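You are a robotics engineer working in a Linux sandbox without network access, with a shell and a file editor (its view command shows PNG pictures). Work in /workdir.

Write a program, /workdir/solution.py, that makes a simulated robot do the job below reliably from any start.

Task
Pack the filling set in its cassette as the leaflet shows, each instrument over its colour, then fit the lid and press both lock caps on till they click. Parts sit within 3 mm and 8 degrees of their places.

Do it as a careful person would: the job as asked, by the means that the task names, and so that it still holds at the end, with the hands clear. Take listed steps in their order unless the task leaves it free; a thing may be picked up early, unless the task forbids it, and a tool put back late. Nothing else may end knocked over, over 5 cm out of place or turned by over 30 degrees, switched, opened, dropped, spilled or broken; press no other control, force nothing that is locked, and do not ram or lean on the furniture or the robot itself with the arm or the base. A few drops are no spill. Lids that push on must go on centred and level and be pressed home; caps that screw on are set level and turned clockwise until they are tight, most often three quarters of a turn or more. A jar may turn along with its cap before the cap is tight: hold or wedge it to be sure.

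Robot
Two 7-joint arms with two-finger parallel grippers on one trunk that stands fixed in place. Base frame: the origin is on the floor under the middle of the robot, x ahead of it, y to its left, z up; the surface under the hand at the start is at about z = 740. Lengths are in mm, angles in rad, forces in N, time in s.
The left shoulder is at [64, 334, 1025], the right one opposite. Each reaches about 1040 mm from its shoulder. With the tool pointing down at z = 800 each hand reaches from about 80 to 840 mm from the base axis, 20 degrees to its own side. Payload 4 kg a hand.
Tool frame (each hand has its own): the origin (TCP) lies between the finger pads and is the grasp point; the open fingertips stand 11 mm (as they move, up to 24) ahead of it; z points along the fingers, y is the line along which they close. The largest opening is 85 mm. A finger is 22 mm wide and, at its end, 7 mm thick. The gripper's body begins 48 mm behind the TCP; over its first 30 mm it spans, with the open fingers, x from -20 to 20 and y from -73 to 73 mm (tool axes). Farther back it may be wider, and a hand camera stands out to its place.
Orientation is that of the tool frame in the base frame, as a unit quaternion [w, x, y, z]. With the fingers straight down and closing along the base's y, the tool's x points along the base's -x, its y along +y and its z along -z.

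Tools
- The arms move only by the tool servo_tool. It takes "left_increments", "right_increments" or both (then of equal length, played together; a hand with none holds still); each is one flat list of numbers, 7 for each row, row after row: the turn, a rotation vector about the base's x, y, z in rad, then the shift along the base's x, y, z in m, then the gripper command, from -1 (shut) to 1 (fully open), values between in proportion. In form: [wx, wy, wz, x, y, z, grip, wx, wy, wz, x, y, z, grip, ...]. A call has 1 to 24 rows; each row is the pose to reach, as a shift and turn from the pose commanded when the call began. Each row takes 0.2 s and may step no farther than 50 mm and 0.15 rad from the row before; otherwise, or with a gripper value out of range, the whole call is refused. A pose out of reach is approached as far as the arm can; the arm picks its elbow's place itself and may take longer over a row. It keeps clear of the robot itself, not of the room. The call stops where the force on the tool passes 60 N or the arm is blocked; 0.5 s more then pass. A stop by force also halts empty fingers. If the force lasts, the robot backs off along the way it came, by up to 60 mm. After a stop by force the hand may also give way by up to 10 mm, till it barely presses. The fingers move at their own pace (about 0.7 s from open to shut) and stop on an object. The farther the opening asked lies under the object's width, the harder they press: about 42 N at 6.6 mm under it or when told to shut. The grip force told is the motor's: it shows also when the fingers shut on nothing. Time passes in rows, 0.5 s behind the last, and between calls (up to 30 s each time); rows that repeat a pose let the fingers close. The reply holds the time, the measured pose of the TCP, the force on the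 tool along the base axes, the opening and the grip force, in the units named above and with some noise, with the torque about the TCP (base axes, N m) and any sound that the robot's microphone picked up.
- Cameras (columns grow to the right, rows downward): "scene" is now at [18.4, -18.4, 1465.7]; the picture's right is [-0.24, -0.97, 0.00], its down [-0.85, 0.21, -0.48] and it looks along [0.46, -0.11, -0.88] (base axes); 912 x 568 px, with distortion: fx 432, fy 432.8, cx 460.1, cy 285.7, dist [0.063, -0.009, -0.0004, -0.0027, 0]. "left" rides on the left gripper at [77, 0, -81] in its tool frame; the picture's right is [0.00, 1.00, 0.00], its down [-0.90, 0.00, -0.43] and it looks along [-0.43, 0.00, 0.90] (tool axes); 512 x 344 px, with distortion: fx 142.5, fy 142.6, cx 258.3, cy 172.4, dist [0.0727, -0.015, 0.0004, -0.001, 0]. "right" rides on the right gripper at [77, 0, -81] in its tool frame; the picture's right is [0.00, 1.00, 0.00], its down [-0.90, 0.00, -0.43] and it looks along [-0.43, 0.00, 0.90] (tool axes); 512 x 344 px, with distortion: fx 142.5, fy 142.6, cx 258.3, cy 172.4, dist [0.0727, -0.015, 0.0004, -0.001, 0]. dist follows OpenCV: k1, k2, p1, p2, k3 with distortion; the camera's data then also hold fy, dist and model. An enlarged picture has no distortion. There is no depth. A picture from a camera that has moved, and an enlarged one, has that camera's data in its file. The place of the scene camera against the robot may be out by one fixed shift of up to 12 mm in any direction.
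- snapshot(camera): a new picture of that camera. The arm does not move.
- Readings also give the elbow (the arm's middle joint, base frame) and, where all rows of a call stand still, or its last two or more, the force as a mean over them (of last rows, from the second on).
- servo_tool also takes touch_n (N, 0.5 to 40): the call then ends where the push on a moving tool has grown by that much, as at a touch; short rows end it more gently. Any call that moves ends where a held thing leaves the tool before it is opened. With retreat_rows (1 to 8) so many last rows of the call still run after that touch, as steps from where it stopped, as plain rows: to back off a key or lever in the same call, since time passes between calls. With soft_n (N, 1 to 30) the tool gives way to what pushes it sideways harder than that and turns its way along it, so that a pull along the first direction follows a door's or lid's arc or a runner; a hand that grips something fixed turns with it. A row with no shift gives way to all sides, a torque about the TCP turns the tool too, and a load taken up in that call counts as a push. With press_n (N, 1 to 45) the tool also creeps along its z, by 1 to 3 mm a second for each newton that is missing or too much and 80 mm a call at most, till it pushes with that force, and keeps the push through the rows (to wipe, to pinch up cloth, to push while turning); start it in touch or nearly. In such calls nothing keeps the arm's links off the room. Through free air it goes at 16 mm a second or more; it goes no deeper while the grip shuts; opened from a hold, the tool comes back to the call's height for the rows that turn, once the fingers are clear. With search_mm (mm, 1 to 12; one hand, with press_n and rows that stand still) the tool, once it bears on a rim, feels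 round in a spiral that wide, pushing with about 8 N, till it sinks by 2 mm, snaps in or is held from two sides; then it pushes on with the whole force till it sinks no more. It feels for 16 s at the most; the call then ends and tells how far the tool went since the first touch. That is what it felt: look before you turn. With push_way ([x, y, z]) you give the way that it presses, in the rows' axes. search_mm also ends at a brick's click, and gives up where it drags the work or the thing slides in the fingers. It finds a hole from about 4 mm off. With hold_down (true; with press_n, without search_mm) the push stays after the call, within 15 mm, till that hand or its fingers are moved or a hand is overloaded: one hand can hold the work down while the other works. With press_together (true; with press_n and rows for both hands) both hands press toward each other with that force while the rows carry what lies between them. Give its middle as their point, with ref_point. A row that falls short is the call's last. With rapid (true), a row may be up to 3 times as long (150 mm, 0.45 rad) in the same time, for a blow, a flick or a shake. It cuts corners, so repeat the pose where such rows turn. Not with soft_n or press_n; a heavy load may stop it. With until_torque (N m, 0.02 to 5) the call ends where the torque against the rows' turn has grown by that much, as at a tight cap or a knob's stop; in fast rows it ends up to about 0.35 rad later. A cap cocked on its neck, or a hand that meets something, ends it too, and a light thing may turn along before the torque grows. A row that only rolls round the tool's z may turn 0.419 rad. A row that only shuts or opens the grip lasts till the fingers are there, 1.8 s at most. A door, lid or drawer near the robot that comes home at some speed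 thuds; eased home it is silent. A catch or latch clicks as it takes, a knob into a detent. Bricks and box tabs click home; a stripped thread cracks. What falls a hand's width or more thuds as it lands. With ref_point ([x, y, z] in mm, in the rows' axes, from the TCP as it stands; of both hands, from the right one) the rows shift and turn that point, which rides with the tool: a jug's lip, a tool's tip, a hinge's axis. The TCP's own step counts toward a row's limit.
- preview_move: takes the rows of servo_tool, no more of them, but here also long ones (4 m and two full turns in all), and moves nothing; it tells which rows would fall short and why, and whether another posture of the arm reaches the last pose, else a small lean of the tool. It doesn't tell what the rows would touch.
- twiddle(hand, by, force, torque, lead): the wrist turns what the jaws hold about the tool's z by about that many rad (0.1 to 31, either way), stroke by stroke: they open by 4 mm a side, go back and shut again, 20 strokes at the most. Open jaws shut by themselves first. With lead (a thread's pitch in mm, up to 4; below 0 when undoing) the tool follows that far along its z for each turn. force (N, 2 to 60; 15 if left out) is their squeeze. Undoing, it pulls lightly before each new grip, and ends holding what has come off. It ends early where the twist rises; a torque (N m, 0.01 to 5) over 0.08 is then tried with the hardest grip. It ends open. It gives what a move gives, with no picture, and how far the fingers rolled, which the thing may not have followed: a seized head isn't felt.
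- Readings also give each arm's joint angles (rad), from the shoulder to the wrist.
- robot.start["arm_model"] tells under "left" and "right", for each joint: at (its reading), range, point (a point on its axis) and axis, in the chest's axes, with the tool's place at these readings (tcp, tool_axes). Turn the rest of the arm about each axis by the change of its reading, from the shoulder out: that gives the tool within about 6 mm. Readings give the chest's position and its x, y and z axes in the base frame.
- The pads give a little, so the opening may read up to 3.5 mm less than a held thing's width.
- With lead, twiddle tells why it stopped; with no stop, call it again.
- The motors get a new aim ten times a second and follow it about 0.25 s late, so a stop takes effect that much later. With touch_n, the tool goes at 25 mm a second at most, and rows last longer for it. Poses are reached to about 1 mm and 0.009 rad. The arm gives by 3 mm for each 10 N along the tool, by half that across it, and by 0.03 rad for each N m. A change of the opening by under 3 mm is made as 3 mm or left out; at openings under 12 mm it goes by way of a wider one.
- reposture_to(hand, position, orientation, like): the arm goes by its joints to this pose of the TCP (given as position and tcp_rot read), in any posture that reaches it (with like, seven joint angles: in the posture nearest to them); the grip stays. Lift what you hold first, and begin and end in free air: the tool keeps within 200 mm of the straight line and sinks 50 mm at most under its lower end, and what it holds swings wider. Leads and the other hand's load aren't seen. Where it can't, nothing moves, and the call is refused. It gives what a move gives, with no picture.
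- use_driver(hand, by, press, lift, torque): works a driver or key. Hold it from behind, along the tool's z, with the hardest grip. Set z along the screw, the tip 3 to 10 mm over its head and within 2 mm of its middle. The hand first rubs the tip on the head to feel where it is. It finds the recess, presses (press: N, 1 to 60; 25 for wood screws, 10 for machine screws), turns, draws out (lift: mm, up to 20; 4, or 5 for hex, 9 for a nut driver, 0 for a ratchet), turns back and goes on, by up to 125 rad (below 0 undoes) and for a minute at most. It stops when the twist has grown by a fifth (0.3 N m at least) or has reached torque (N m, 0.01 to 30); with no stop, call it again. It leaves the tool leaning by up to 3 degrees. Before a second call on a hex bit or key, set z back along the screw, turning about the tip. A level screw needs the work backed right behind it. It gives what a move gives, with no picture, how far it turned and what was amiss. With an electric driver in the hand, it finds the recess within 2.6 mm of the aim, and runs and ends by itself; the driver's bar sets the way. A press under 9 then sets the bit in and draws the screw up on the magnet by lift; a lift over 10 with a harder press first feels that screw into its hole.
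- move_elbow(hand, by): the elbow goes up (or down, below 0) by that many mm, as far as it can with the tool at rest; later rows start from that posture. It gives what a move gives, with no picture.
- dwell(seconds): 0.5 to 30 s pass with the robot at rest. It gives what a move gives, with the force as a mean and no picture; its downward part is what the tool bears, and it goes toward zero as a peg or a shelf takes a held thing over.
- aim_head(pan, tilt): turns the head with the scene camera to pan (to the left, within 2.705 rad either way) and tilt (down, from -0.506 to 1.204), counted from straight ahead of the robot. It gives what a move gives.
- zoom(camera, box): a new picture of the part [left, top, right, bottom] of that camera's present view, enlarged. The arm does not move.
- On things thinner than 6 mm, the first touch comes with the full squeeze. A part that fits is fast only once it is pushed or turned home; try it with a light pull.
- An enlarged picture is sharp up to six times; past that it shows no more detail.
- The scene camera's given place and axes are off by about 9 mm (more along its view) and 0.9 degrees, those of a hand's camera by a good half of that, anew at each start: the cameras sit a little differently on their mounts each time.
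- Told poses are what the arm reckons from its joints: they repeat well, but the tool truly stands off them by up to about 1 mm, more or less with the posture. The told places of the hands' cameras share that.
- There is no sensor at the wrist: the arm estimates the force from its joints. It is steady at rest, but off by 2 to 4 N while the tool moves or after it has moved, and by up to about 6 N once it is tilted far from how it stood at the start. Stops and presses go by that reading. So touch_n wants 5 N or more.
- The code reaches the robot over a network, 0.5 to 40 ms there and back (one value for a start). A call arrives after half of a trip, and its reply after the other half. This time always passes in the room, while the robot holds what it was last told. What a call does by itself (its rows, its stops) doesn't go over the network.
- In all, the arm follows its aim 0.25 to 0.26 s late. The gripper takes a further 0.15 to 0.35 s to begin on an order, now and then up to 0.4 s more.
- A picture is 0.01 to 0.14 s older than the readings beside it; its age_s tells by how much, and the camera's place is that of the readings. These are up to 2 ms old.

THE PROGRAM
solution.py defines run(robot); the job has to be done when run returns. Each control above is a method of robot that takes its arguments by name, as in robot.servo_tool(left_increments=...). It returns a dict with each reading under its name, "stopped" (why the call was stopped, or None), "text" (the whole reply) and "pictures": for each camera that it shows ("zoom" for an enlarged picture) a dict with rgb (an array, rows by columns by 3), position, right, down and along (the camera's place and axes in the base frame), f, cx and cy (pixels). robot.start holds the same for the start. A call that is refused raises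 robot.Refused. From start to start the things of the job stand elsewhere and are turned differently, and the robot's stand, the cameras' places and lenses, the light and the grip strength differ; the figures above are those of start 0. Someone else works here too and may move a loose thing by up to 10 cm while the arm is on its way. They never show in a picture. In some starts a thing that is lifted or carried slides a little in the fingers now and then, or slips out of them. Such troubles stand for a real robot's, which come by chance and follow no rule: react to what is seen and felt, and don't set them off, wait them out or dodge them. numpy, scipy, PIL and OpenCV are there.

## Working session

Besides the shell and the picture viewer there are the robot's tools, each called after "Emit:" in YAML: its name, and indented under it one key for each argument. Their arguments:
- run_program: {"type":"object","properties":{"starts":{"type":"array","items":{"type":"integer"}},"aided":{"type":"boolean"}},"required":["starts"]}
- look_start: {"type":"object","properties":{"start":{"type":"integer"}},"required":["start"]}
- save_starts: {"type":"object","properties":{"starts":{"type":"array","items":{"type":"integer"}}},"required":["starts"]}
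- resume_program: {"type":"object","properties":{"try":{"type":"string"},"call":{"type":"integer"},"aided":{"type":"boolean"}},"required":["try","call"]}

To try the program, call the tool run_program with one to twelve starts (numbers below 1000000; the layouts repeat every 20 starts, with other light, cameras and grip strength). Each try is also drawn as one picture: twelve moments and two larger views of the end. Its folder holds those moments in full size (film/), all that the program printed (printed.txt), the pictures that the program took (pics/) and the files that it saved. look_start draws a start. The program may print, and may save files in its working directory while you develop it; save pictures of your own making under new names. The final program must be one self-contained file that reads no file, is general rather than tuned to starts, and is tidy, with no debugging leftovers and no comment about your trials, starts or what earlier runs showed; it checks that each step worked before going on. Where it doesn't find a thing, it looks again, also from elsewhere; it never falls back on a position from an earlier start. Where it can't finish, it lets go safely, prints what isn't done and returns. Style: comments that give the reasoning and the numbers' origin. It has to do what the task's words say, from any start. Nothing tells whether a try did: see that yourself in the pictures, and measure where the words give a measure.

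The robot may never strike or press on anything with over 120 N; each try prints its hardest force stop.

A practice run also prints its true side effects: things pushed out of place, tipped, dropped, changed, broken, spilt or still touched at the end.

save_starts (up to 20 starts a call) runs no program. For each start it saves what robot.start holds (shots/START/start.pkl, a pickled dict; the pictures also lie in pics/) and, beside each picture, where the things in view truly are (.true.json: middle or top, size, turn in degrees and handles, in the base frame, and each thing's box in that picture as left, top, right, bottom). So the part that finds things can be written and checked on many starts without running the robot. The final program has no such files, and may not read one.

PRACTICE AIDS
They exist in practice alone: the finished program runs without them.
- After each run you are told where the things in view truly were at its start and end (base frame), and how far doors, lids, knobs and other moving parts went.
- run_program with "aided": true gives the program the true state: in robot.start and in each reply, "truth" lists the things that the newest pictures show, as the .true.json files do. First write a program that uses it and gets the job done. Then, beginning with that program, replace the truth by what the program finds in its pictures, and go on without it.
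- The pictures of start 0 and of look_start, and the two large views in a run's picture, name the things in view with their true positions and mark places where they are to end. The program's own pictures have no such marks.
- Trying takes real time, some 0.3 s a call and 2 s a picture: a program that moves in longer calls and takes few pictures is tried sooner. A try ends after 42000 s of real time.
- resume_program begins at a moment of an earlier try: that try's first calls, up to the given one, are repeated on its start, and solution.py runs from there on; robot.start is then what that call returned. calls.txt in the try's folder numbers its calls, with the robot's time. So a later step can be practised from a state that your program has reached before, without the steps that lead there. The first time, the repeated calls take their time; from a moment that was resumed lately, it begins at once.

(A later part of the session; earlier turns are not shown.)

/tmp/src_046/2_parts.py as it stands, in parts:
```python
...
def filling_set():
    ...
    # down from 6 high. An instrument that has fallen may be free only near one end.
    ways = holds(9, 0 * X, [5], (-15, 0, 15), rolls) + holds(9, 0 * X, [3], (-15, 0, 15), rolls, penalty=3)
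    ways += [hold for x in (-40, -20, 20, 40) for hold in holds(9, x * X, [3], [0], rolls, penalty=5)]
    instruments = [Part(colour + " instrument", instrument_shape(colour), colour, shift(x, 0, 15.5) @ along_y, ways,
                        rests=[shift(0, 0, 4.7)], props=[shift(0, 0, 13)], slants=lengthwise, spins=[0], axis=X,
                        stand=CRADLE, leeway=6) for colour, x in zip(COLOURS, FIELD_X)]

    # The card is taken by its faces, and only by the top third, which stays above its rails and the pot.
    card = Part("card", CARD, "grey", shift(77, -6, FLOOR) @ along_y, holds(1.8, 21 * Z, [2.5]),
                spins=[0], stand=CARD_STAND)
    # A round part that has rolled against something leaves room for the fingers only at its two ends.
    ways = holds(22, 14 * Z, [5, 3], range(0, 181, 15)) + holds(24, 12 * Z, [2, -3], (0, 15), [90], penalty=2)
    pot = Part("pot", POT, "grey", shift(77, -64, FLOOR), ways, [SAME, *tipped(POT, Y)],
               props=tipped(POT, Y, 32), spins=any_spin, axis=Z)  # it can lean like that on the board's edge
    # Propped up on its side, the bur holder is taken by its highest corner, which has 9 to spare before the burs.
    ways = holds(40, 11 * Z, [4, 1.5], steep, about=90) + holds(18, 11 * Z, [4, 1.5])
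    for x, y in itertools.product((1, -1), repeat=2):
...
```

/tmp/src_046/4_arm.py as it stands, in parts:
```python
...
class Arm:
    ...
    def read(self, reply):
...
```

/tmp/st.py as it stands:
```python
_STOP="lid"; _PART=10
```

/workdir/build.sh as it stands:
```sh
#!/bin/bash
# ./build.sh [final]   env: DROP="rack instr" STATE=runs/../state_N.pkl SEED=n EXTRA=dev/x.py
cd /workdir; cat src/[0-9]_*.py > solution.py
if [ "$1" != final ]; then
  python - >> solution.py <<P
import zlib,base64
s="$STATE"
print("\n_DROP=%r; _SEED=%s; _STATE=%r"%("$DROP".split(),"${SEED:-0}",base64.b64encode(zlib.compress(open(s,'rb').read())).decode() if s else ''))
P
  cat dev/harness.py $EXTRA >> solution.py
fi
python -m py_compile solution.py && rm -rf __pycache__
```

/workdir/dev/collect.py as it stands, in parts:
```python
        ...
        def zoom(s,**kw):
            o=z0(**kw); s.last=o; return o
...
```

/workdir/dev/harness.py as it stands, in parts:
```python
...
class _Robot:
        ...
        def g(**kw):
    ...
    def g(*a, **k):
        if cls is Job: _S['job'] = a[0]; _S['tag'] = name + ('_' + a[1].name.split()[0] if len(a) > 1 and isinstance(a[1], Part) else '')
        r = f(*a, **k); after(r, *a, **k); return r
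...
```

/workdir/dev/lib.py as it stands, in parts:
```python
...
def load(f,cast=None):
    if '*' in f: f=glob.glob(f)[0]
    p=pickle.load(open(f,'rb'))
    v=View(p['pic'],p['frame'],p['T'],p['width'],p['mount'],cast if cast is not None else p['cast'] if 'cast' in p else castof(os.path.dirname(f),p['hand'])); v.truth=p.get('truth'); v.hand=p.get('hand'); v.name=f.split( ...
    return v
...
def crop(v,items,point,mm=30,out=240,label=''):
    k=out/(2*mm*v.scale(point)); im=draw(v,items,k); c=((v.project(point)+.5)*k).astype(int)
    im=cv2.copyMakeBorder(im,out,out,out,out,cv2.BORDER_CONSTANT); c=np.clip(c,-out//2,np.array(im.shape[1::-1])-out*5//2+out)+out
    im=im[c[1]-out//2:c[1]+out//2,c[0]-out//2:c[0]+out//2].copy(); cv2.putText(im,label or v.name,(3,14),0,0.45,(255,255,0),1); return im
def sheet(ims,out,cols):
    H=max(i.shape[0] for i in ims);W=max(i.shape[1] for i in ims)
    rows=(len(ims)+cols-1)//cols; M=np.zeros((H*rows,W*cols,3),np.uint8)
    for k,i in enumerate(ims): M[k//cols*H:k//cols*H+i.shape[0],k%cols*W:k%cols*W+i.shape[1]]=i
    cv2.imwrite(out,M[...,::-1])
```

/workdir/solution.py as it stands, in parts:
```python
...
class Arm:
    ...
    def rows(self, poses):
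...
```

```bash
cd /workdir && cat > /tmp/v239.py <<'E'
exec(open('dev/lib.py').read())
vs=[load('runs/047_start239/%03d_*.pkl'%n) for n in (52,53,56,58)]
ims=[crop(v,[],np.array([-175,-65,5.]),45,330) for v in vs[:2]]+[crop(vs[2],[],np.array([-78,-4,30.]),45,330)]
sheet(ims,'/tmp/a.png',3)
E
OMP_NUM_THREADS=1 python /tmp/v239.py; grep " spot " runs/047_start239/log.txt | tail -22 | head -3 | cut -c1-260
```

```text
[ 109  127.1]    spot #17 card ['0.44(-204.1,-276.9,0.0|-89.4 t0)', '0.37(-213.5,-244.0,-16.5|-87.0 t6)']
[ 109  127.1]    spot #17 pot ['0.42(-194.5,221.3,5.0|-50.2 t32)', '0.29(-197.7,233.4,-10.4|-65.6 t38)']
[ 109  127.1]    spot #17 pot ['0.34(-184.4,294.6,5.0|-31.3 t32)', '0.31(-196.1,219.3,5.0|7.5 t32)']
```

View /tmp/a.png

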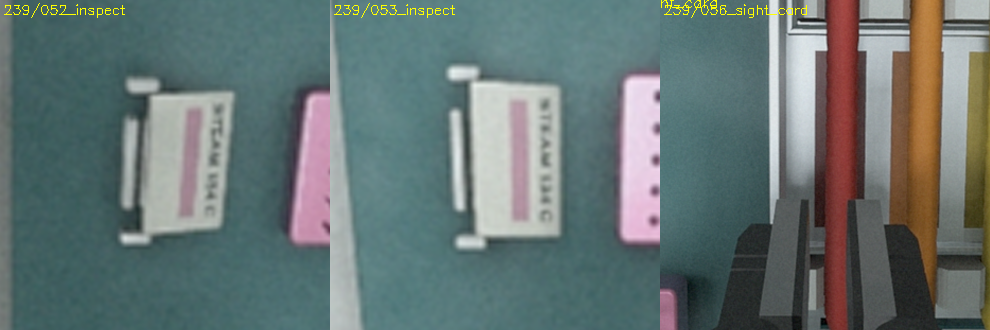

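```bash
cd /workdir && python - <<'E'
import glob,re,collections
C=collections.Counter(); n=0; rows=[]
for d in sorted(glob.glob('runs/0[2-4]*_start*')):
    try: L=open(d+'/log.txt').read().split('\n')
    except: continue
    src=open(d+'/solution.py').read()
    if '_DROP=[]' not in src or "_STATE=''" not in src: continue
    n+=1; part=None; g=None
    for l in L:
        m=re.match(r'\[ *(\d+) +([\d.]+)\] +(.*)',l)
        if not m: continue
        c,t,s=int(m[1]),float(m[2]),m[3]
        if s.startswith('plan '): part=s.split()[1]
        if s.startswith('grip 0 '): g=(c,t)
        if 'left the tool' in s and g:
            rows.append((d[5:],part,c-g[0],round(t-g[1],1))); C[part]+=1
print(n,'tries',dict(C))
print(collections.Counter(r[2] for r in rows))
print([r for r in rows if r[1]=='card'])
print(sorted(r[3] for r in rows))
E
sed -n 1,200p dev/harness.py | cut -c1-200 | grep -n "DROP\|STATE" | head -20; cat dev/x_stop.py dev/x_reread.py
```

```text
70 tries {'notched': 3, 'pot': 5, 'bur': 3, 'lock': 1, 'lid': 4, 'blue': 4, 'card': 5, 'green': 1, 'orange': 1, 'purple': 2, 'yellow': 1}
Counter({1: 21, 2: 5, 3: 3, 4: 1})
[('038_start206', 'card', 2, 3.4), ('046_start225', 'card', 1, 1.5), ('047_start239', 'card', 1, 1.4), ('047_start240', 'card', 1, 1.1), ('047_start240', 'card', 1, 1.6)]
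[1.0, 1.1, 1.1, 1.1, 1.1, 1.1, 1.2, 1.2, 1.2, 1.2, 1.2, 1.2, 1.3, 1.4, 1.4, 1.4, 1.5, 1.6, 1.6, 1.6, 1.9, 2.7, 3.1, 3.3, 3.4, 3.5, 4.4, 5.3, 5.3, 5.8]
28:                    o['stopped'] = 'dropped'; _S['reply'] = o; _log('DROP'); return o
75:    if any(w in part.name for w in _DROP) and id(part) not in _dropped:
80:    if _STATE and part.packed: return
83:        if not _DROP: raise
92:    if not _STATE: return _init(j, robot)
94:    st = _pk.loads(zlib.decompress(base64.b64decode(_STATE))); _S.update(calls=st['calls'], C=st['C'], job=j)
102:if _STATE:

_pack3 = Job.pack
def _p3(j, part):
    if _STOP in part.name: raise Unfinished('stop')
    _pack3(j, part)
Job.pack = _p3

_i2 = Job.__init__
def _i3(j, robot):
    _i2(j, robot)
    for a in j.arms: a.read(robot.start); a.aim = a.pose; a.asked = 0
    j.arm = None
    p = j.parts[_PART]; p.pose = p.seat; j.find(p)
Job.__init__ = _i3
```

```bash
cd /workdir && ./build.sh final && wc -l solution.py && awk 'length>120' solution.py | wc -l && (python -m pyflakes solution.py 2>&1 | head -5); grep -n "open(\|pickle\|truth\|print(" solution.py; cp solution.py /tmp/final_046.py; free -m | head -2; ps aux --sort=-%mem | head -4 | cut -c1-150
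```

```text
1542 solution.py
0
python3.13: No module named pyflakes
1538:        print("Stopped:", trouble)
1542:    print("Not done: " + ", ".join(missing) if missing else "The set is packed and locked.")
               total        used        free      shared  buff/cache   available
Mem:            3984         433        3412          13         410        3551
USER       PID %CPU %MEM    VSZ   RSS TTY      STAT START   TIME COMMAND
root         1  0.3  0.3  67332 14564 ?        S<Ll Jan01   9:28 /process_api --firecracker-init --addr 0.0.0.0:2024 --max-ws-buffer-size 32768 --bloc
agent      450  0.0  0.1   5992  5032 ?        Ss   Jan01   0:01 bash /dev/fd/3
```

Emit:
run_program:
  starts: [248,249,250,251,252,253,254,255,256,257]

```text
start 248: the program ran to its end; ended at 755 s after 628 calls; force stops 0; side effects: none; picture: runs/048_start248/film.png
truly, at the start (base frame, mm): small bur holder middle [375.0, -157.0, 762.0], turned -135.0 degrees; small steel pot middle [293.0, -153.0, 756.0], turned -33.0 degrees; indicator card middle [341.0, -150.0, 762.0], turned -90.0 degrees; notched rack middle [388.0, -30.0, 759.0], turned 0.0 degrees; notched rack middle [338.0, -30.0, 759.0], turned 0.0 degrees; red handled mirror middle [411.0, -341.0, 763.0], turned -90.0 degrees; orange handled probe middle [501.0, -340.0, 763.0], turned -90.0 degrees; yellow handled probe middle [590.0, -339.0, 763.0], turned -90.0 degrees; green handled excavator middle [366.0, -327.0, 763.0], turned -90.0 degrees; blue handled plugger middle [546.0, -327.0, 763.0], turned -90.0 degrees; purple handled burnisher middle [456.0, -327.0, 763.0], turned -90.0 degrees; slotted steel lid middle [499.0, 153.0, 760.0], turned 0.0 degrees; lock cap middle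 [341.0, 171.0, 757.0], turned 101.0 degrees; lock cap middle [351.0, 122.0, 757.0], turned -63.0 degrees; work board middle [466.0, -85.0, 751.0], turned -90.0 degrees; filling set cassette middle [524.0, -85.0, 771.0], turned -90.0 degrees
truly, at the end (base frame, mm): small bur holder middle [601.0, -28.0, 765.0], turned -90.0 degrees; small steel pot middle [601.0, -148.0, 765.0], turned -153.0 degrees; indicator card middle [601.0, -90.0, 765.0], turned -90.0 degrees; notched rack middle [509.0, -126.0, 762.0], turned -90.0 degrees; notched rack middle [510.0, -42.0, 762.0], turned -90.0 degrees; red handled mirror middle [450.0, -99.0, 766.0], turned -90.0 degrees; orange handled probe middle [474.0, -98.0, 766.0], turned -90.0 degrees; yellow handled probe middle [496.0, -98.0, 766.0], turned -90.0 degrees; green handled excavator middle [521.0, -85.0, 766.0], turned -90.0 degrees; blue handled plugger middle [545.0, -85.0, 766.0], turned -90.0 degrees; purple handled burnisher middle [569.0, -85.0, 766.0], turned -90.0 degrees; slotted steel lid middle [525.0, -85.0, 790.0], turned -90.0 degrees; lock cap middle [524.0, 27.0, 791.0], turned 108.0 degrees; lock cap middle [525.0, -195.0, 791.0], turned -93.0 degrees; orange t-shirt middle [775.0, 320.0, 779.0], its own corners (two of the hem, then the upper outer ends) [[694.0, 325.0, 746.0], [770.0, 343.0, 745.0], [791.0, 222.0, 745.0], [714.0, 393.0, 747.0]], the middle of its top edge [867.0, 268.0, 746.0], 17% lying open; linen tub middle [766.0, 310.0, 782.0], turned -90.0 degrees
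The set is packed and locked.

start 249: the program ran to its end; ended at 628 s after 541 calls; force stops 0; side effects: none; picture: runs/048_start249/film.png
truly, at the start (base frame, mm): small bur holder middle [333.0, -137.0, 762.0], turned -75.0 degrees; small steel pot middle [260.0, -135.0, 762.0], turned 161.0 degrees; indicator card middle [291.0, -100.0, 762.0], turned -90.0 degrees; notched rack middle [338.0, 20.0, 759.0], turned 0.0 degrees; notched rack middle [288.0, 20.0, 759.0], turned 0.0 degrees; red handled mirror middle [361.0, -291.0, 763.0], turned -90.0 degrees; orange handled probe middle [451.0, -290.0, 763.0], turned -90.0 degrees; yellow handled probe middle [540.0, -289.0, 763.0], turned -90.0 degrees; green handled excavator middle [316.0, -277.0, 763.0], turned -90.0 degrees; blue handled plugger middle [496.0, -277.0, 763.0], turned -90.0 degrees; purple handled burnisher middle [406.0, -277.0, 763.0], turned -90.0 degrees; slotted steel lid middle [449.0, 203.0, 760.0], turned 0.0 degrees; lock cap middle [304.0, 232.0, 757.0], turned 13.0 degrees; lock cap middle [288.0, 165.0, 757.0], turned -90.0 degrees; filling set cassette middle [474.0, -35.0, 771.0], turned -90.0 degrees; work board middle [416.0, -35.0, 751.0], turned -90.0 degrees
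truly, at the end (base frame, mm): small bur holder middle [552.0, 21.0, 765.0], turned -90.0 degrees; small steel pot middle [552.0, -98.0, 765.0], turned -78.0 degrees; indicator card middle [552.0, -40.0, 765.0], turned -90.0 degrees; notched rack middle [460.0, 8.0, 762.0], turned -90.0 degrees; notched rack middle [460.0, -76.0, 762.0], turned -90.0 degrees; red handled mirror middle [400.0, -48.0, 766.0], turned -90.0 degrees; orange handled probe middle [424.0, -48.0, 766.0], turned -90.0 degrees; yellow handled probe middle [447.0, -47.0, 766.0], turned -90.0 degrees; green handled excavator middle [472.0, -35.0, 766.0], turned -90.0 degrees; blue handled plugger middle [496.0, -35.0, 766.0], turned -90.0 degrees; purple handled burnisher middle [520.0, -35.0, 766.0], turned -90.0 degrees; slotted steel lid middle [475.0, -34.0, 790.0], turned -90.0 degrees; lock cap middle [474.0, 77.0, 791.0], turned -152.0 degrees; lock cap middle [475.0, -145.0, 791.0], turned -60.0 degrees; orange t-shirt middle [725.0, 370.0, 779.0], its own corners (two of the hem, then the upper outer ends) [[644.0, 375.0, 746.0], [720.0, 393.0, 745.0], [741.0, 272.0, 745.0], [664.0, 443.0, 747.0]], the middle of its top edge [817.0, 318.0, 746.0], 17% lying open; linen tub middle [716.0, 360.0, 782.0], turned -90.0 degrees
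The set is packed and locked.

start 250: the program ran to its end; ended at 942 s after 817 calls; force stops 0; side effects: none; picture: runs/048_start250/film.png
truly, at the start (base frame, mm): small bur holder middle [341.0, -100.0, 762.0], turned -90.0 degrees; small steel pot middle [226.0, -160.0, 751.0], turned -91.0 degrees; indicator card middle [291.0, -100.0, 762.0], turned -90.0 degrees; notched rack middle [338.0, 20.0, 759.0], turned 0.0 degrees; notched rack middle [288.0, 20.0, 759.0], turned 0.0 degrees; red handled mirror middle [361.0, -291.0, 763.0], turned -90.0 degrees; orange handled probe middle [451.0, -290.0, 763.0], turned -90.0 degrees; yellow handled probe middle [540.0, -290.0, 763.0], turned -90.0 degrees; green handled excavator middle [316.0, -277.0, 763.0], turned -90.0 degrees; blue handled plugger middle [496.0, -277.0, 763.0], turned -90.0 degrees; purple handled burnisher middle [406.0, -277.0, 763.0], turned -90.0 degrees; slotted steel lid middle [449.0, 203.0, 760.0], turned 0.0 degrees; lock cap middle [288.0, 235.0, 757.0], turned -90.0 degrees; lock cap middle [288.0, 165.0, 757.0], turned -90.0 degrees; filling set cassette middle [474.0, -35.0, 771.0], turned -90.0 degrees; work board middle [416.0, -35.0, 751.0], turned -90.0 degrees
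truly, at the end (base frame, mm): small bur holder middle [551.0, 21.0, 765.0], turned -90.0 degrees; small steel pot middle [551.0, -98.0, 765.0], turned 49.0 degrees; indicator card middle [551.0, -40.0, 765.0], turned -90.0 degrees; notched rack middle [459.0, 8.0, 762.0], turned -90.0 degrees; notched rack middle [459.0, -76.0, 762.0], turned -90.0 degrees; red handled mirror middle [399.0, -49.0, 766.0], turned -90.0 degrees; orange handled probe middle [423.0, -48.0, 766.0], turned -90.0 degrees; yellow handled probe middle [446.0, -47.0, 766.0], turned -90.0 degrees; green handled excavator middle [471.0, -34.0, 766.0], turned -90.0 degrees; blue handled plugger middle [495.0, -35.0, 766.0], turned -90.0 degrees; purple handled burnisher middle [519.0, -34.0, 766.0], turned -90.0 degrees; slotted steel lid middle [474.0, -34.0, 790.0], turned -90.0 degrees; lock cap middle [474.0, 77.0, 791.0], turned -29.0 degrees; lock cap middle [474.0, -145.0, 791.0], turned -84.0 degrees; orange t-shirt middle [725.0, 370.0, 779.0], its own corners (two of the hem, then the upper outer ends) [[644.0, 375.0, 746.0], [720.0, 393.0, 745.0], [741.0, 272.0, 745.0], [664.0, 443.0, 747.0]], the middle of its top edge [817.0, 317.0, 746.0], 17% lying open; linen tub middle [716.0, 360.0, 782.0], turned -90.0 degrees
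The set is packed and locked.

start 251: the program ran to its end; ended at 621 s after 525 calls; force stops 0; side effects: none; picture: runs/048_start251/film.png
truly, at the start (base frame, mm): small bur holder middle [341.0, -100.0, 762.0], turned -90.0 degrees; small steel pot middle [370.0, -198.0, 762.0], turned 0.0 degrees; indicator card middle [291.0, -100.0, 762.0], turned -90.0 degrees; notched rack middle [338.0, 20.0, 759.0], turned 0.0 degrees; notched rack middle [288.0, 20.0, 759.0], turned 0.0 degrees; red handled mirror middle [361.0, -291.0, 763.0], turned -90.0 degrees; orange handled probe middle [451.0, -290.0, 763.0], turned -90.0 degrees; yellow handled probe middle [540.0, -290.0, 763.0], turned -90.0 degrees; green handled excavator middle [316.0, -277.0, 763.0], turned -90.0 degrees; blue handled plugger middle [496.0, -277.0, 763.0], turned -90.0 degrees; purple handled burnisher middle [406.0, -277.0, 763.0], turned -90.0 degrees; slotted steel lid middle [449.0, 203.0, 760.0], turned 0.0 degrees; lock cap middle [288.0, 235.0, 757.0], turned -90.0 degrees; lock cap middle [288.0, 165.0, 757.0], turned -90.0 degrees; filling set cassette middle [474.0, -35.0, 771.0], turned -90.0 degrees; work board middle [416.0, -35.0, 751.0], turned -90.0 degrees
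truly, at the end (base frame, mm): small bur holder middle [552.0, 21.0, 765.0], turned -90.0 degrees; small steel pot middle [552.0, -98.0, 765.0], turned -35.0 degrees; indicator card middle [551.0, -41.0, 765.0], turned -90.0 degrees; notched rack middle [460.0, 7.0, 762.0], turned -90.0 degrees; notched rack middle [460.0, -76.0, 762.0], turned -90.0 degrees; red handled mirror middle [400.0, -49.0, 766.0], turned -90.0 degrees; orange handled probe middle [424.0, -48.0, 766.0], turned -90.0 degrees; yellow handled probe middle [446.0, -47.0, 766.0], turned -90.0 degrees; green handled excavator middle [472.0, -34.0, 766.0], turned -90.0 degrees; blue handled plugger middle [495.0, -36.0, 766.0], turned -90.0 degrees; purple handled burnisher middle [520.0, -35.0, 766.0], turned -90.0 degrees; slotted steel lid middle [474.0, -34.0, 790.0], turned -90.0 degrees; lock cap middle [474.0, 76.0, 791.0], turned -29.0 degrees; lock cap middle [475.0, -146.0, 791.0], turned -47.0 degrees; orange t-shirt middle [725.0, 370.0, 779.0], its own corners (two of the hem, then the upper outer ends) [[644.0, 375.0, 746.0], [720.0, 393.0, 745.0], [741.0, 272.0, 745.0], [664.0, 443.0, 747.0]], the middle of its top edge [817.0, 317.0, 746.0], 17% lying open; linen tub middle [716.0, 360.0, 782.0], turned -90.0 degrees
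The set is packed and locked.

start 252: the program ran to its end; ended at 795 s after 643 calls; force stops 0; side effects: none; picture: runs/048_start252/film.png
truly, at the start (base frame, mm): small bur holder middle [341.0, -100.0, 762.0], turned -90.0 degrees; small steel pot middle [265.0, -195.0, 762.0], turned 45.0 degrees; indicator card middle [291.0, -100.0, 762.0], turned -90.0 degrees; notched rack middle [338.0, 20.0, 759.0], turned 0.0 degrees; notched rack middle [288.0, 20.0, 759.0], turned 0.0 degrees; red handled mirror middle [361.0, -291.0, 763.0], turned -90.0 degrees; orange handled probe middle [451.0, -290.0, 763.0], turned -90.0 degrees; yellow handled probe middle [540.0, -289.0, 763.0], turned -90.0 degrees; green handled excavator middle [316.0, -277.0, 763.0], turned -90.0 degrees; blue handled plugger middle [496.0, -277.0, 763.0], turned -90.0 degrees; purple handled burnisher middle [406.0, -277.0, 763.0], turned -90.0 degrees; slotted steel lid middle [449.0, 203.0, 760.0], turned 0.0 degrees; lock cap middle [288.0, 235.0, 757.0], turned -90.0 degrees; lock cap middle [299.0, 144.0, 757.0], turned -95.0 degrees; leaflet middle [697.0, -33.0, 873.0], turned -91.0 degrees; filling set cassette middle [474.0, -35.0, 771.0], turned -90.0 degrees
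truly, at the end (base frame, mm): small bur holder middle [551.0, 22.0, 765.0], turned -90.0 degrees; indicator card middle [551.0, -40.0, 765.0], turned -90.0 degrees; notched rack middle [459.0, -76.0, 762.0], turned -90.0 degrees; notched rack middle [459.0, 8.0, 762.0], turned -90.0 degrees; red handled mirror middle [400.0, -48.0, 766.0], turned -90.0 degrees; orange handled probe middle [423.0, -48.0, 766.0], turned -90.0 degrees; yellow handled probe middle [446.0, -47.0, 766.0], turned -90.0 degrees; green handled excavator middle [471.0, -34.0, 766.0], turned -90.0 degrees; blue handled plugger middle [496.0, -35.0, 766.0], turned -90.0 degrees; purple handled burnisher middle [519.0, -35.0, 766.0], turned -90.0 degrees; slotted steel lid middle [474.0, -34.0, 790.0], turned -90.0 degrees; lock cap middle [474.0, 77.0, 791.0], turned -30.0 degrees; lock cap middle [474.0, -145.0, 791.0], turned -125.0 degrees; orange t-shirt middle [725.0, 370.0, 779.0], its own corners (two of the hem, then the upper outer ends) [[644.0, 375.0, 746.0], [720.0, 393.0, 745.0], [741.0, 272.0, 745.0], [664.0, 443.0, 747.0]], the middle of its top edge [817.0, 318.0, 746.0], 17% lying open; linen tub middle [716.0, 360.0, 782.0], turned -90.0 degrees; filling set cassette middle [474.0, -34.0, 771.0], turned -90.0 degrees
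The set is packed and locked.

start 253: the program ran to its end; ended at 597 s after 516 calls; force stops 0; side effects: none; picture: runs/048_start253/film.png
truly, at the start (base frame, mm): small bur holder middle [341.0, -100.0, 762.0], turned -90.0 degrees; small steel pot middle [539.0, -194.0, 762.0], turned 156.0 degrees; indicator card middle [291.0, -100.0, 762.0], turned -90.0 degrees; notched rack middle [338.0, 20.0, 759.0], turned 0.0 degrees; notched rack middle [288.0, 20.0, 759.0], turned 0.0 degrees; red handled mirror middle [361.0, -291.0, 763.0], turned -90.0 degrees; orange handled probe middle [451.0, -290.0, 763.0], turned -90.0 degrees; yellow handled probe middle [540.0, -289.0, 763.0], turned -90.0 degrees; green handled excavator middle [316.0, -277.0, 763.0], turned -90.0 degrees; blue handled plugger middle [496.0, -277.0, 763.0], turned -90.0 degrees; purple handled burnisher middle [406.0, -277.0, 763.0], turned -90.0 degrees; slotted steel lid middle [449.0, 203.0, 760.0], turned 0.0 degrees; lock cap middle [284.0, 119.0, 757.0], turned 93.0 degrees; lock cap middle [297.0, 198.0, 757.0], turned -50.0 degrees; filling set cassette middle [474.0, -35.0, 771.0], turned -90.0 degrees; work board middle [416.0, -35.0, 751.0], turned -90.0 degrees
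truly, at the end (base frame, mm): small bur holder middle [551.0, 21.0, 765.0], turned -90.0 degrees; small steel pot middle [552.0, -98.0, 765.0], turned 126.0 degrees; indicator card middle [552.0, -40.0, 765.0], turned -90.0 degrees; notched rack middle [459.0, 7.0, 762.0], turned -90.0 degrees; notched rack middle [460.0, -76.0, 762.0], turned -90.0 degrees; red handled mirror middle [400.0, -49.0, 766.0], turned -90.0 degrees; orange handled probe middle [424.0, -48.0, 766.0], turned -90.0 degrees; yellow handled probe middle [446.0, -47.0, 766.0], turned -90.0 degrees; green handled excavator middle [471.0, -35.0, 766.0], turned -90.0 degrees; blue handled plugger middle [496.0, -35.0, 766.0], turned -89.0 degrees; purple handled burnisher middle [519.0, -34.0, 766.0], turned -89.0 degrees; slotted steel lid middle [475.0, -35.0, 790.0], turned -90.0 degrees; lock cap middle [474.0, 77.0, 791.0], turned 63.0 degrees; lock cap middle [475.0, -145.0, 791.0], turned 9.0 degrees; orange t-shirt middle [725.0, 370.0, 779.0], its own corners (two of the hem, then the upper outer ends) [[644.0, 375.0, 746.0], [720.0, 393.0, 745.0], [741.0, 272.0, 745.0], [664.0, 443.0, 747.0]], the middle of its top edge [817.0, 318.0, 746.0], 17% lying open; linen tub middle [716.0, 360.0, 782.0], turned -90.0 degrees
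The set is packed and locked.

start 254: the program ran to its end; ended at 959 s after 821 calls; force stops 0; side effects: none; picture: runs/048_start254/film.png
truly, at the start (base frame, mm): small bur holder middle [425.0, -53.0, 762.0], turned -5.0 degrees; small steel pot middle [317.0, -135.0, 751.0], turned 82.0 degrees; indicator card middle [391.0, -50.0, 762.0], turned -90.0 degrees; notched rack middle [438.0, 70.0, 759.0], turned 0.0 degrees; notched rack middle [388.0, 70.0, 759.0], turned 0.0 degrees; red handled mirror middle [461.0, -241.0, 763.0], turned -90.0 degrees; orange handled probe middle [551.0, -240.0, 763.0], turned -90.0 degrees; yellow handled probe middle [640.0, -239.0, 763.0], turned -90.0 degrees; green handled excavator middle [416.0, -227.0, 763.0], turned -90.0 degrees; blue handled plugger middle [596.0, -227.0, 763.0], turned -90.0 degrees; purple handled burnisher middle [506.0, -227.0, 763.0], turned -90.0 degrees; slotted steel lid middle [549.0, 253.0, 760.0], turned 0.0 degrees; lock cap middle [405.0, 268.0, 757.0], turned 89.0 degrees; lock cap middle [392.0, 183.0, 757.0], turned 47.0 degrees; filling set cassette middle [574.0, 15.0, 771.0], turned -90.0 degrees; work board middle [516.0, 15.0, 751.0], turned -90.0 degrees
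truly, at the end (base frame, mm): small bur holder middle [651.0, 70.0, 765.0], turned 90.0 degrees; small steel pot middle [651.0, -49.0, 765.0], turned -135.0 degrees; indicator card middle [651.0, 8.0, 765.0], turned -90.0 degrees; notched rack middle [559.0, -27.0, 762.0], turned -90.0 degrees; notched rack middle [559.0, 57.0, 762.0], turned -90.0 degrees; red handled mirror middle [499.0, 0.0, 766.0], turned -90.0 degrees; orange handled probe middle [523.0, 1.0, 766.0], turned -90.0 degrees; yellow handled probe middle [545.0, 1.0, 766.0], turned -90.0 degrees; green handled excavator middle [571.0, 14.0, 766.0], turned -90.0 degrees; blue handled plugger middle [595.0, 14.0, 766.0], turned -90.0 degrees; purple handled burnisher middle [619.0, 15.0, 766.0], turned -90.0 degrees; slotted steel lid middle [574.0, 14.0, 790.0], turned -90.0 degrees; lock cap middle [574.0, 126.0, 791.0], turned 59.0 degrees; lock cap middle [574.0, -96.0, 791.0], turned 47.0 degrees; linen tub middle [816.0, 410.0, 782.0], turned -90.0 degrees; orange t-shirt middle [825.0, 420.0, 779.0], its own corners (two of the hem, then the upper outer ends) [[744.0, 425.0, 746.0], [820.0, 443.0, 745.0], [841.0, 322.0, 745.0], [764.0, 493.0, 747.0]], the middle of its top edge [917.0, 368.0, 746.0], 17% lying open
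The set is packed and locked.

start 255: the program ran to its end; ended at 695 s after 582 calls; force stops 0; side effects: none; picture: runs/048_start255/film.png
truly, at the start (base frame, mm): small bur holder middle [341.0, -150.0, 762.0], turned -90.0 degrees; small steel pot middle [243.0, -229.0, 756.0], turned 119.0 degrees; indicator card middle [291.0, -150.0, 762.0], turned -90.0 degrees; notched rack middle [338.0, -30.0, 759.0], turned 0.0 degrees; notched rack middle [292.0, -1.0, 759.0], turned 173.0 degrees; red handled mirror middle [361.0, -341.0, 763.0], turned -90.0 degrees; orange handled probe middle [451.0, -340.0, 763.0], turned -90.0 degrees; yellow handled probe middle [540.0, -339.0, 763.0], turned -90.0 degrees; green handled excavator middle [316.0, -327.0, 763.0], turned -90.0 degrees; blue handled plugger middle [496.0, -327.0, 763.0], turned -90.0 degrees; purple handled burnisher middle [406.0, -327.0, 763.0], turned -90.0 degrees; slotted steel lid middle [449.0, 153.0, 760.0], turned 0.0 degrees; lock cap middle [302.0, 215.0, 757.0], turned 93.0 degrees; lock cap middle [295.0, 138.0, 757.0], turned 23.0 degrees; filling set cassette middle [474.0, -85.0, 771.0], turned -90.0 degrees; work board middle [416.0, -85.0, 751.0], turned -90.0 degrees
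truly, at the end (base frame, mm): small bur holder middle [551.0, -29.0, 765.0], turned -90.0 degrees; small steel pot middle [552.0, -148.0, 765.0], turned -26.0 degrees; indicator card middle [551.0, -90.0, 765.0], turned -90.0 degrees; notched rack middle [459.0, -126.0, 762.0], turned -90.0 degrees; notched rack middle [459.0, -42.0, 762.0], turned 90.0 degrees; red handled mirror middle [400.0, -99.0, 766.0], turned -90.0 degrees; orange handled probe middle [424.0, -98.0, 766.0], turned -90.0 degrees; yellow handled probe middle [446.0, -98.0, 766.0], turned -90.0 degrees; green handled excavator middle [471.0, -84.0, 766.0], turned -90.0 degrees; blue handled plugger middle [495.0, -85.0, 766.0], turned -90.0 degrees; purple handled burnisher middle [520.0, -84.0, 766.0], turned -90.0 degrees; slotted steel lid middle [474.0, -85.0, 790.0], turned -90.0 degrees; lock cap middle [474.0, -196.0, 791.0], turned -178.0 degrees; lock cap middle [474.0, 26.0, 791.0], turned 53.0 degrees; orange t-shirt middle [725.0, 320.0, 779.0], its own corners (two of the hem, then the upper outer ends) [[644.0, 325.0, 746.0], [720.0, 343.0, 745.0], [741.0, 222.0, 745.0], [664.0, 393.0, 747.0]], the middle of its top edge [817.0, 268.0, 746.0], 17% lying open; linen tub middle [716.0, 310.0, 782.0], turned -90.0 degrees
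The set is packed and locked.

start 256: the program ran to its end; ended at 866 s after 779 calls; force stops 0; side effects: none; picture: runs/048_start256/film.png
truly, at the start (base frame, mm): small bur holder middle [341.0, -50.0, 762.0], turned -90.0 degrees; small steel pot middle [283.0, -158.0, 762.0], turned -76.0 degrees; indicator card middle [291.0, -50.0, 762.0], turned -90.0 degrees; notched rack middle [338.0, 70.0, 759.0], turned 0.0 degrees; notched rack middle [288.0, 70.0, 759.0], turned 0.0 degrees; red handled mirror middle [361.0, -241.0, 763.0], turned -90.0 degrees; orange handled probe middle [451.0, -240.0, 763.0], turned -90.0 degrees; yellow handled probe middle [540.0, -239.0, 763.0], turned -90.0 degrees; green handled excavator middle [316.0, -227.0, 763.0], turned -90.0 degrees; blue handled plugger middle [496.0, -227.0, 763.0], turned -90.0 degrees; purple handled burnisher middle [406.0, -227.0, 763.0], turned -90.0 degrees; slotted steel lid middle [449.0, 253.0, 760.0], turned 0.0 degrees; lock cap middle [279.0, 262.0, 757.0], turned 94.0 degrees; lock cap middle [288.0, 215.0, 757.0], turned -90.0 degrees; leaflet middle [700.0, -36.0, 873.0], turned -89.0 degrees; filling set cassette middle [474.0, 15.0, 771.0], turned -90.0 degrees
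truly, at the end (base frame, mm): small bur holder middle [552.0, 72.0, 765.0], turned -91.0 degrees; small steel pot middle [552.0, -49.0, 765.0], turned 43.0 degrees; indicator card middle [551.0, 9.0, 765.0], turned -90.0 degrees; notched rack middle [460.0, -26.0, 762.0], turned -90.0 degrees; notched rack middle [460.0, 58.0, 762.0], turned 90.0 degrees; red handled mirror middle [400.0, 1.0, 766.0], turned -90.0 degrees; orange handled probe middle [424.0, 2.0, 766.0], turned -90.0 degrees; yellow handled probe middle [447.0, 3.0, 766.0], turned -90.0 degrees; green handled excavator middle [472.0, 16.0, 766.0], turned -90.0 degrees; blue handled plugger middle [496.0, 16.0, 766.0], turned -90.0 degrees; purple handled burnisher middle [520.0, 16.0, 766.0], turned -90.0 degrees; slotted steel lid middle [474.0, 15.0, 790.0], turned -90.0 degrees; lock cap middle [475.0, 127.0, 791.0], turned 153.0 degrees; lock cap middle [475.0, -95.0, 791.0], turned -30.0 degrees; orange t-shirt middle [725.0, 420.0, 779.0], its own corners (two of the hem, then the upper outer ends) [[644.0, 425.0, 746.0], [720.0, 443.0, 745.0], [741.0, 322.0, 745.0], [664.0, 493.0, 747.0]], the middle of its top edge [817.0, 368.0, 746.0], 17% lying open; linen tub middle [716.0, 410.0, 782.0], turned -90.0 degrees
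The set is packed and locked.

start 257: the program ran to its end; ended at 507 s after 396 calls; force stops 0; side effects: none; picture: runs/048_start257/film.png
truly, at the start (base frame, mm): small bur holder middle [444.0, -139.0, 762.0], turned 11.0 degrees; small steel pot middle [325.0, 10.0, 751.0], turned 87.0 degrees; indicator card middle [391.0, -100.0, 762.0], turned -90.0 degrees; notched rack middle [438.0, 20.0, 759.0], turned 0.0 degrees; notched rack middle [388.0, 20.0, 759.0], turned 0.0 degrees; red handled mirror middle [461.0, -291.0, 763.0], turned -90.0 degrees; orange handled probe middle [551.0, -290.0, 763.0], turned -90.0 degrees; yellow handled probe middle [640.0, -289.0, 763.0], turned -90.0 degrees; green handled excavator middle [416.0, -277.0, 763.0], turned -90.0 degrees; blue handled plugger middle [596.0, -277.0, 763.0], turned -90.0 degrees; purple handled burnisher middle [506.0, -277.0, 763.0], turned -90.0 degrees; slotted steel lid middle [549.0, 203.0, 760.0], turned 0.0 degrees; lock cap middle [401.0, 248.0, 757.0], turned -26.0 degrees; lock cap middle [402.0, 149.0, 757.0], turned 36.0 degrees; work board middle [516.0, -35.0, 751.0], turned -90.0 degrees; filling set cassette middle [574.0, -35.0, 771.0], turned -90.0 degrees
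truly, at the end (base frame, mm): small bur holder middle [444.0, -139.0, 762.0], turned 11.0 degrees; small steel pot middle [325.0, 10.0, 751.0], turned 87.0 degrees; indicator card middle [656.0, -45.0, 761.0], turned -90.0 degrees; notched rack middle [559.0, 7.0, 762.0], turned 90.0 degrees; notched rack middle [559.0, -77.0, 762.0], turned 90.0 degrees; red handled mirror middle [499.0, -49.0, 766.0], turned -90.0 degrees; orange handled probe middle [523.0, -48.0, 766.0], turned -90.0 degrees; yellow handled probe middle [545.0, -48.0, 766.0], turned -90.0 degrees; green handled excavator middle [571.0, -35.0, 766.0], turned -90.0 degrees; blue handled plugger middle [595.0, -35.0, 766.0], turned -90.0 degrees; purple handled burnisher middle [619.0, -35.0, 766.0], turned -90.0 degrees; slotted steel lid middle [549.0, 203.0, 760.0], turned 0.0 degrees; lock cap middle [401.0, 248.0, 757.0], turned -26.0 degrees; lock cap middle [402.0, 149.0, 757.0], turned 36.0 degrees; linen tub middle [816.0, 360.0, 782.0], turned -90.0 degrees; orange t-shirt middle [825.0, 370.0, 779.0], its own corners (two of the hem, then the upper outer ends) [[744.0, 375.0, 746.0], [820.0, 393.0, 745.0], [841.0, 272.0, 745.0], [764.0, 443.0, 747.0]], the middle of its top edge [917.0, 318.0, 746.0], 17% lying open
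Stopped: the card can't be gripped where it lies
Not done: card, pot, bur holder, lid, lock cap, lock cap
```

```bash
cd /workdir; tail -62 runs/048_start257/calls.txt | awk '{printf "%s:%s:%s ", $1,$2,substr($4,1,3)}'; echo; tail -62 runs/048_start257/calls.txt | awk 'NF>4' | cut -c1-200 | head; ls runs/048_start257/pics | grep png | tail -12 | tr '\n' ' '; python - <<'E'
import glob,cv2,numpy as np
fs=sorted(glob.glob('/workdir/runs/048_start257/pics/*zoom.png'))[-10:-4]
ims=[cv2.putText(cv2.resize(cv2.imread(f),(420,282)),f[-12:],(3,14),0,.5,(0,255,255),1) for f in fs]
cv2.imwrite('/tmp/a.png',np.vstack([np.hstack(ims[:3]),np.hstack(ims[3:])]))
E
```

```text
335:436.8:pre 336:439.1:ser 337:439.2:zoo 338:441.1:ser 339:441.1:zoo 340:443.2:ser 341:444.4:ser 342:445.9:ser 343:447.7:ser 344:450.0:ser 345:450.0:zoo 346:451.3:ser 347:453.6:ser 348:454.4:ser 349:455.1:ser 350:455.8:ser 351:456.5:ser 352:457.2:ser 353:457.9:ser 354:458.7:ser 355:459.4:ser 356:460.5:ser 357:461.6:ser 358:462.9:ser 359:464.0:ser 360:464.1:zoo 361:464.4:pre 362:466.5:ser 363:466.5:zoo 364:468.0:ser 365:468.1:zoo 366:470.2:ser 367:471.3:ser 368:472.8:ser 369:474.3:ser 370:475.5:ser 371:475.5:zoo 372:476.7:ser 373:478.4:ser 374:479.5:ser 375:480.9:ser 376:482.0:ser 377:483.5:ser 378:483.5:zoo 379:484.8:ser 380:484.8:zoo 381:488.7:ser 382:488.8:zoo 383:490.1:ser 384:490.1:zoo 385:493.3:ser 386:493.3:zoo 387:494.6:ser 388:494.6:zoo 389:498.0:ser 390:498.1:zoo 391:499.4:ser 392:499.4:zoo 393:502.4:ser 394:503.9:ser 395:505.2:ser 396:506.9:ser 
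399_zoom.png 402_zoom.png 404_zoom.png 411_zoom.png 418_zoom.png 420_zoom.png 422_zoom.png 424_zoom.png 426_zoom.png 428_zoom.png 430_zoom.png 433_zoom.png 
```

View /tmp/a.png

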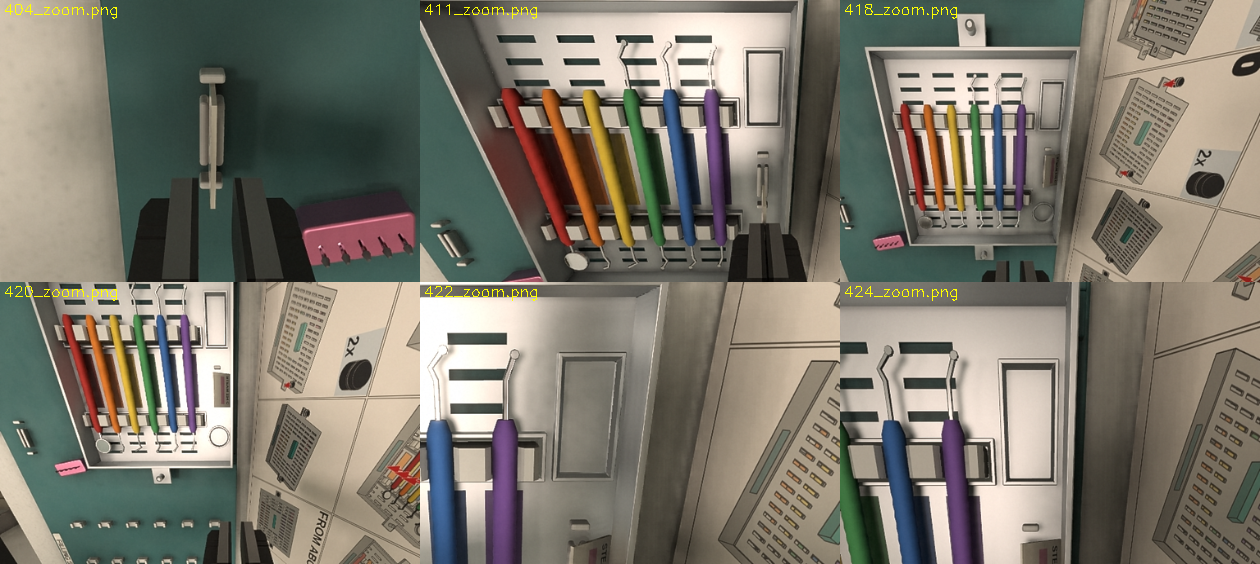

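```bash
cd /workdir && sed -n 1,110p dev/harness.py | cut -c1-230
```

```text
# ---- development logging only
import pickle as _pk, time as _time
np.set_printoptions(precision=2, suppress=True, linewidth=250)
_L = open('log.txt', 'w', buffering=1); _S = dict(n=0, truth=[], clock=0, calls=0, job=None, tag='', t0=_time.time())
def _log(*a): print(f"[{_S['calls']:4d} {_S['clock']:6.1f}]", *a, file=_L)
def _fmt(p): return 'None' if p is None else f"({p[0,3]:.1f},{p[1,3]:.1f},{p[2,3]:.1f}|{yaw(p):.1f} t{angle(p[:3,2],Z):.0f})"
def _true(part):
    key = part.colour + ' handled' if 'instr' in part.name else part.name
    C = _S.get('C', np.zeros(3))
    return [(np.round(np.array(t['centre']) - C).astype(int).tolist(), t['yaw'], t['tilt']) for t in _S['truth'] if key in t['name']]
class _Robot:
    def __init__(s, r):
        s._r = r; s.start = r.start; s.Refused = r.Refused
        for t in r.start.get('truth') or []:
            if 'cassette' in t['name']: _S['C'] = np.array(t['centre']) * [1, 1, 0] + [0, 0, 750]
    def __getattr__(s, k):
        f = getattr(s._r, k)
        def g(**kw):
            key = [x for x in kw if x.endswith('_increments')]
            if k == 'servo_tool' and _S.get('drop') is not None:
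                rows = np.reshape(kw[key[0]], (-1, 7)).copy()
                if _S['drop'] < len(rows):
                    n = _S.pop('drop'); rows = np.vstack([rows, rows[-1:], rows[-1:]])[:n + 3]
                    rows[n:, 6] = min(1, (_S['job'].arm.opening + 14) / 42.5 - 1)
                    f(**{key[0]: rows.ravel().tolist()}); o = f(**{key[0]: [0, 0, 0, 0, 0, 0, -1]}); _S['calls'] += 2
                    o['stopped'] = 'dropped'; _S['reply'] = o; _log('DROP'); return o
                _S['drop'] -= len(rows)
            o = f(**kw); _S['calls'] += 1; _S['clock'] = o.get('clock', _S['clock'])
            if k == 'zoom': _S['truth'] = o.get('truth') or []; _S['pic'] = o['pictures']['zoom']
            else:
                _S['reply'] = o
                extra = [l for l in o['text'].split('\n') if not l.startswith(('left', 'right', 'chest', 'head', 'clock', 'stops so', 'hardest')) or 'short' in l]
                if (extra or o.get('stopped')) and 'every row' not in o['text']: _log('   !', k, o.get('stopped'), str(extra)[:230])
            return o
        return g
def _wrap(cls, name, after):
    f = getattr(cls, name) if cls else globals()[name]
    def g(*a, **k):
        if cls is Job: _S['job'] = a[0]; _S['tag'] = name + ('_' + a[1].name.split()[0] if len(a) > 1 and isinstance(a[1], Part) else '')
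        r = f(*a, **k); after(r, *a, **k); return r
    setattr(cls, name, g) if cls else globals().__setitem__(name, g)
def _look(v, arm, *a):
    _S['n'] += 1; j = _S['job']
    _pk.dump(dict(pic=_S['pic'], frame=arm.frame, T=arm.pose, width=arm.opening, mount=arm.mount, cast=arm.cast, hand=arm.side, truth=_S['truth'], C=_S.get('C'),
                  poses=[p.pose for p in j.parts], packed=[p.packed for p in j.parts], fixtures=[f[1] for f in j.fixtures]), open(f"{_S['n']:03d}_{_S['tag']}.pkl", 'wb'))
_wrap(Arm, 'look', _look)
_wrap(Arm, 'feel_down', lambda r, arm, t, *a: _log(f'   feel {r:.2f} off', (arm.pose - t)[:2, 3], 'lag', round((arm.pose - arm.aim)[2, 3], 2), 'F', _S['reply'][arm.side + '_wrist_force'], 'w', arm.opening))
_wrap(Arm, 'move', lambda r, arm, t, *a, **k: r or _log('   MOVE FAILED', (arm.pose - t)[:3, 3], rotation_between(t, arm.pose), arm.joints))
_wrap(Arm, 'grip', lambda r, arm, o: _log('   grip', o, arm.opening, _S['reply'][arm.side + '_grip_force']))
_wrap(None, 'follow', lambda r, shape, pose, *a, **k: _log(f"   follow #{_S['n']} {r.agreement:.2f}", _fmt(pose), '->', _fmt(r.pose)))
_wrap(None, 'spot', lambda r, part, *a: best_of(r).agreement < .33 or _log(f"   spot #{_S['n']} {part.name}", [f'{f.agreement:.2f}' + _fmt(f.pose) for f in r[:2]]))
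_wrap(Job, 'calibrate', lambda r, j, arm: _log('cal', arm.side, arm.mount, arm.frame[:3, 3] - _S.get('C', 0), round(yaw(arm.frame), 2)))
_wrap(Job, 'survey', lambda r, j: _log('survey', [(p.name[:4], _fmt(p.pose)) for p in j.parts], f"{_time.time()-_S['t0']:.0f}s"))
_wrap(Job, 'inspect', lambda r, j, p, *a: _log('inspect', p, a, j.arm.side))
_wrap(Job, 'find', lambda r, j, p, *a: _log('FIND', p.name, _fmt(p.pose), _true(p)))
_wrap(Job, 'choose', lambda r, j, p: _log('NO PLAN FAILED', p.name) if r is None else _log('plan', p.name, r.arm.side, _fmt(r.source), _fmt(r.target), 'w', r.hold.width, 'lean', round(angle((r.source @ r.hold.tool)[:3, 2], -Z)), r
_wrap(Job, 'sight', lambda r, j, p, pose: _log('     true', _true(p)) if _S['truth'] else None)
_wrap(Job, 'refit', lambda r, j, p, h, t: _log('     held', _fmt(j.arm.pose @ inverse(h.tool)), p.middle(j.arm.pose @ inverse(h.tool)).round(1), j.arm.opening, _true(p)))
def _held(r, part, hold, view):
    e = view.tool @ inverse(hold.tool); R = np.kron(np.eye(2), view.tool[:3, :3]); a = view.tool @ inverse(r.tool)
    d = lambda q: np.round(np.r_[part.middle(q) - part.middle(e), rotation_between(e, part.unspun(q, e))] @ R, 1).tolist()
    fa = refine(part.shape, a, [view], (), BETWEEN_PADS @ R.T / 10); fb = refine(part.shape, e, [view], (), np.diag([5, 1, 5, 2, 10, 2.]) @ R.T, 3)
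    _log(f'     inhand {fa.agreement:.2f}', d(a), f'slid {fb.agreement:.2f}', d(fb.pose)); _S['hold'] = hold
_wrap(None, 'as_held', _held)
_wrap(Job, 'take', lambda r, j, p, pl: r is not None or _log('TAKE FAILED', p.name))
_wrap(Job, 'lower', lambda r, j, p, *a: r or _log('LOWER FAILED', p.name, j.arm.opening))
_wrap(Job, 'pack', lambda r, j, p: _log('packed', p.name, _fmt(p.pose)))
_wrap(Job, 'check_contents', lambda r, j: _log('checked'))
_wrap(Job, 'press', lambda r, j, p: _log('pressed', r))
_lower, _pack, _choose, _init, _survey = Job.lower, Job.pack, Job.choose, Job.__init__, Job.survey
_rng = np.random.default_rng(_SEED if _SEED else None); _dropped = set()
def _l(j, part, hold, target):
    if any(w in part.name for w in _DROP) and id(part) not in _dropped:
        _dropped.add(id(part)); a = j.arm
        _S['drop'] = int(_rng.integers(2, 6 + len(a.path(lifted(a.aim), lifted(target @ hold.tool), 45, 8))))
    r = _lower(j, part, hold, target); _S.pop('drop', None); return r
def _p(j, part):
    if _STATE and part.packed: return
    try: _pack(j, part)
    except Unfinished as e:
        if not _DROP: raise
        _log('UNFINISHED', e, _true(part)); _S['lost'] = _S.get('lost', 0) + 1
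        if 'rack' in part.name or _S['lost'] > 2: raise
_AF = 'outward side frame mount cast pose aim asked shoulder sense lens camera elbow opening joints'.split()
def _c(j, part):
    _pk.dump(dict(calls=_S['calls'], C=_S.get('C'), arms=[{k: ({**a.lens, 'rgb': a.lens['rgb'] * 0} if k == 'lens' else getattr(a, k)) for k in _AF} for a in j.arms], arm=j.arms.index(j.arm),
                  parts=[(p.pose, p.home, p.packed) for p in j.parts]), open(f"state_{_S['calls']}.pkl", 'wb'))
    return _choose(j, part)
def _i(j, robot):
    if not _STATE: return _init(j, robot)
    import zlib, base64
    st = _pk.loads(zlib.decompress(base64.b64decode(_STATE))); _S.update(calls=st['calls'], C=st['C'], job=j)
    j.arms = [Arm.__new__(Arm) for _ in st['arms']]
    for a, d in zip(j.arms, st['arms']): a.__dict__.update({'cast': np.ones(3)}, **d, robot=robot)
    j.arm = j.arms[st['arm']]; j.contents, j.lid, j.caps = filling_set(); j.parts = [*j.contents, j.lid, *j.caps]; j.begun = True
    j.fixtures = [(FURNITURE, SAME), (CASSETTE, SAME), (RIMS, SAME)]
    for p, (p.pose, p.home, p.packed) in zip(j.parts, st['parts']):
        if p.home is not None: j.fixtures.append((p.stand, p.home))
Job.lower, Job.pack, Job.choose, Job.__init__ = _l, _p, _c, _i
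if _STATE:
    Job.survey = lambda j: None; _check = Job.check_contents; Job.check_contents = lambda j: j.lid.packed or _check(j)
_run = run
def run(robot):
    _run(_Robot(robot)); _log('end', f"{_time.time()-_S['t0']:.0f}s")
```

```bash
cd /workdir && echo "_STOP='pot'" > /tmp/st.py && sed -i 's/holds(1.8, 21 \* Z, \[2.5\])/holds(1.8, 21 * Z, [7])/' src/2_parts.py && grep -n "holds(1.8" src/2_parts.py && STATE=runs/047_start239/state_374.pkl EXTRA="/tmp/st.py dev/x_stop.py" ./build.sh
```

```text
197:    card = Part("card", CARD, "grey", shift(77, -6, FLOOR) @ along_y, holds(1.8, 21 * Z, [7]),
```

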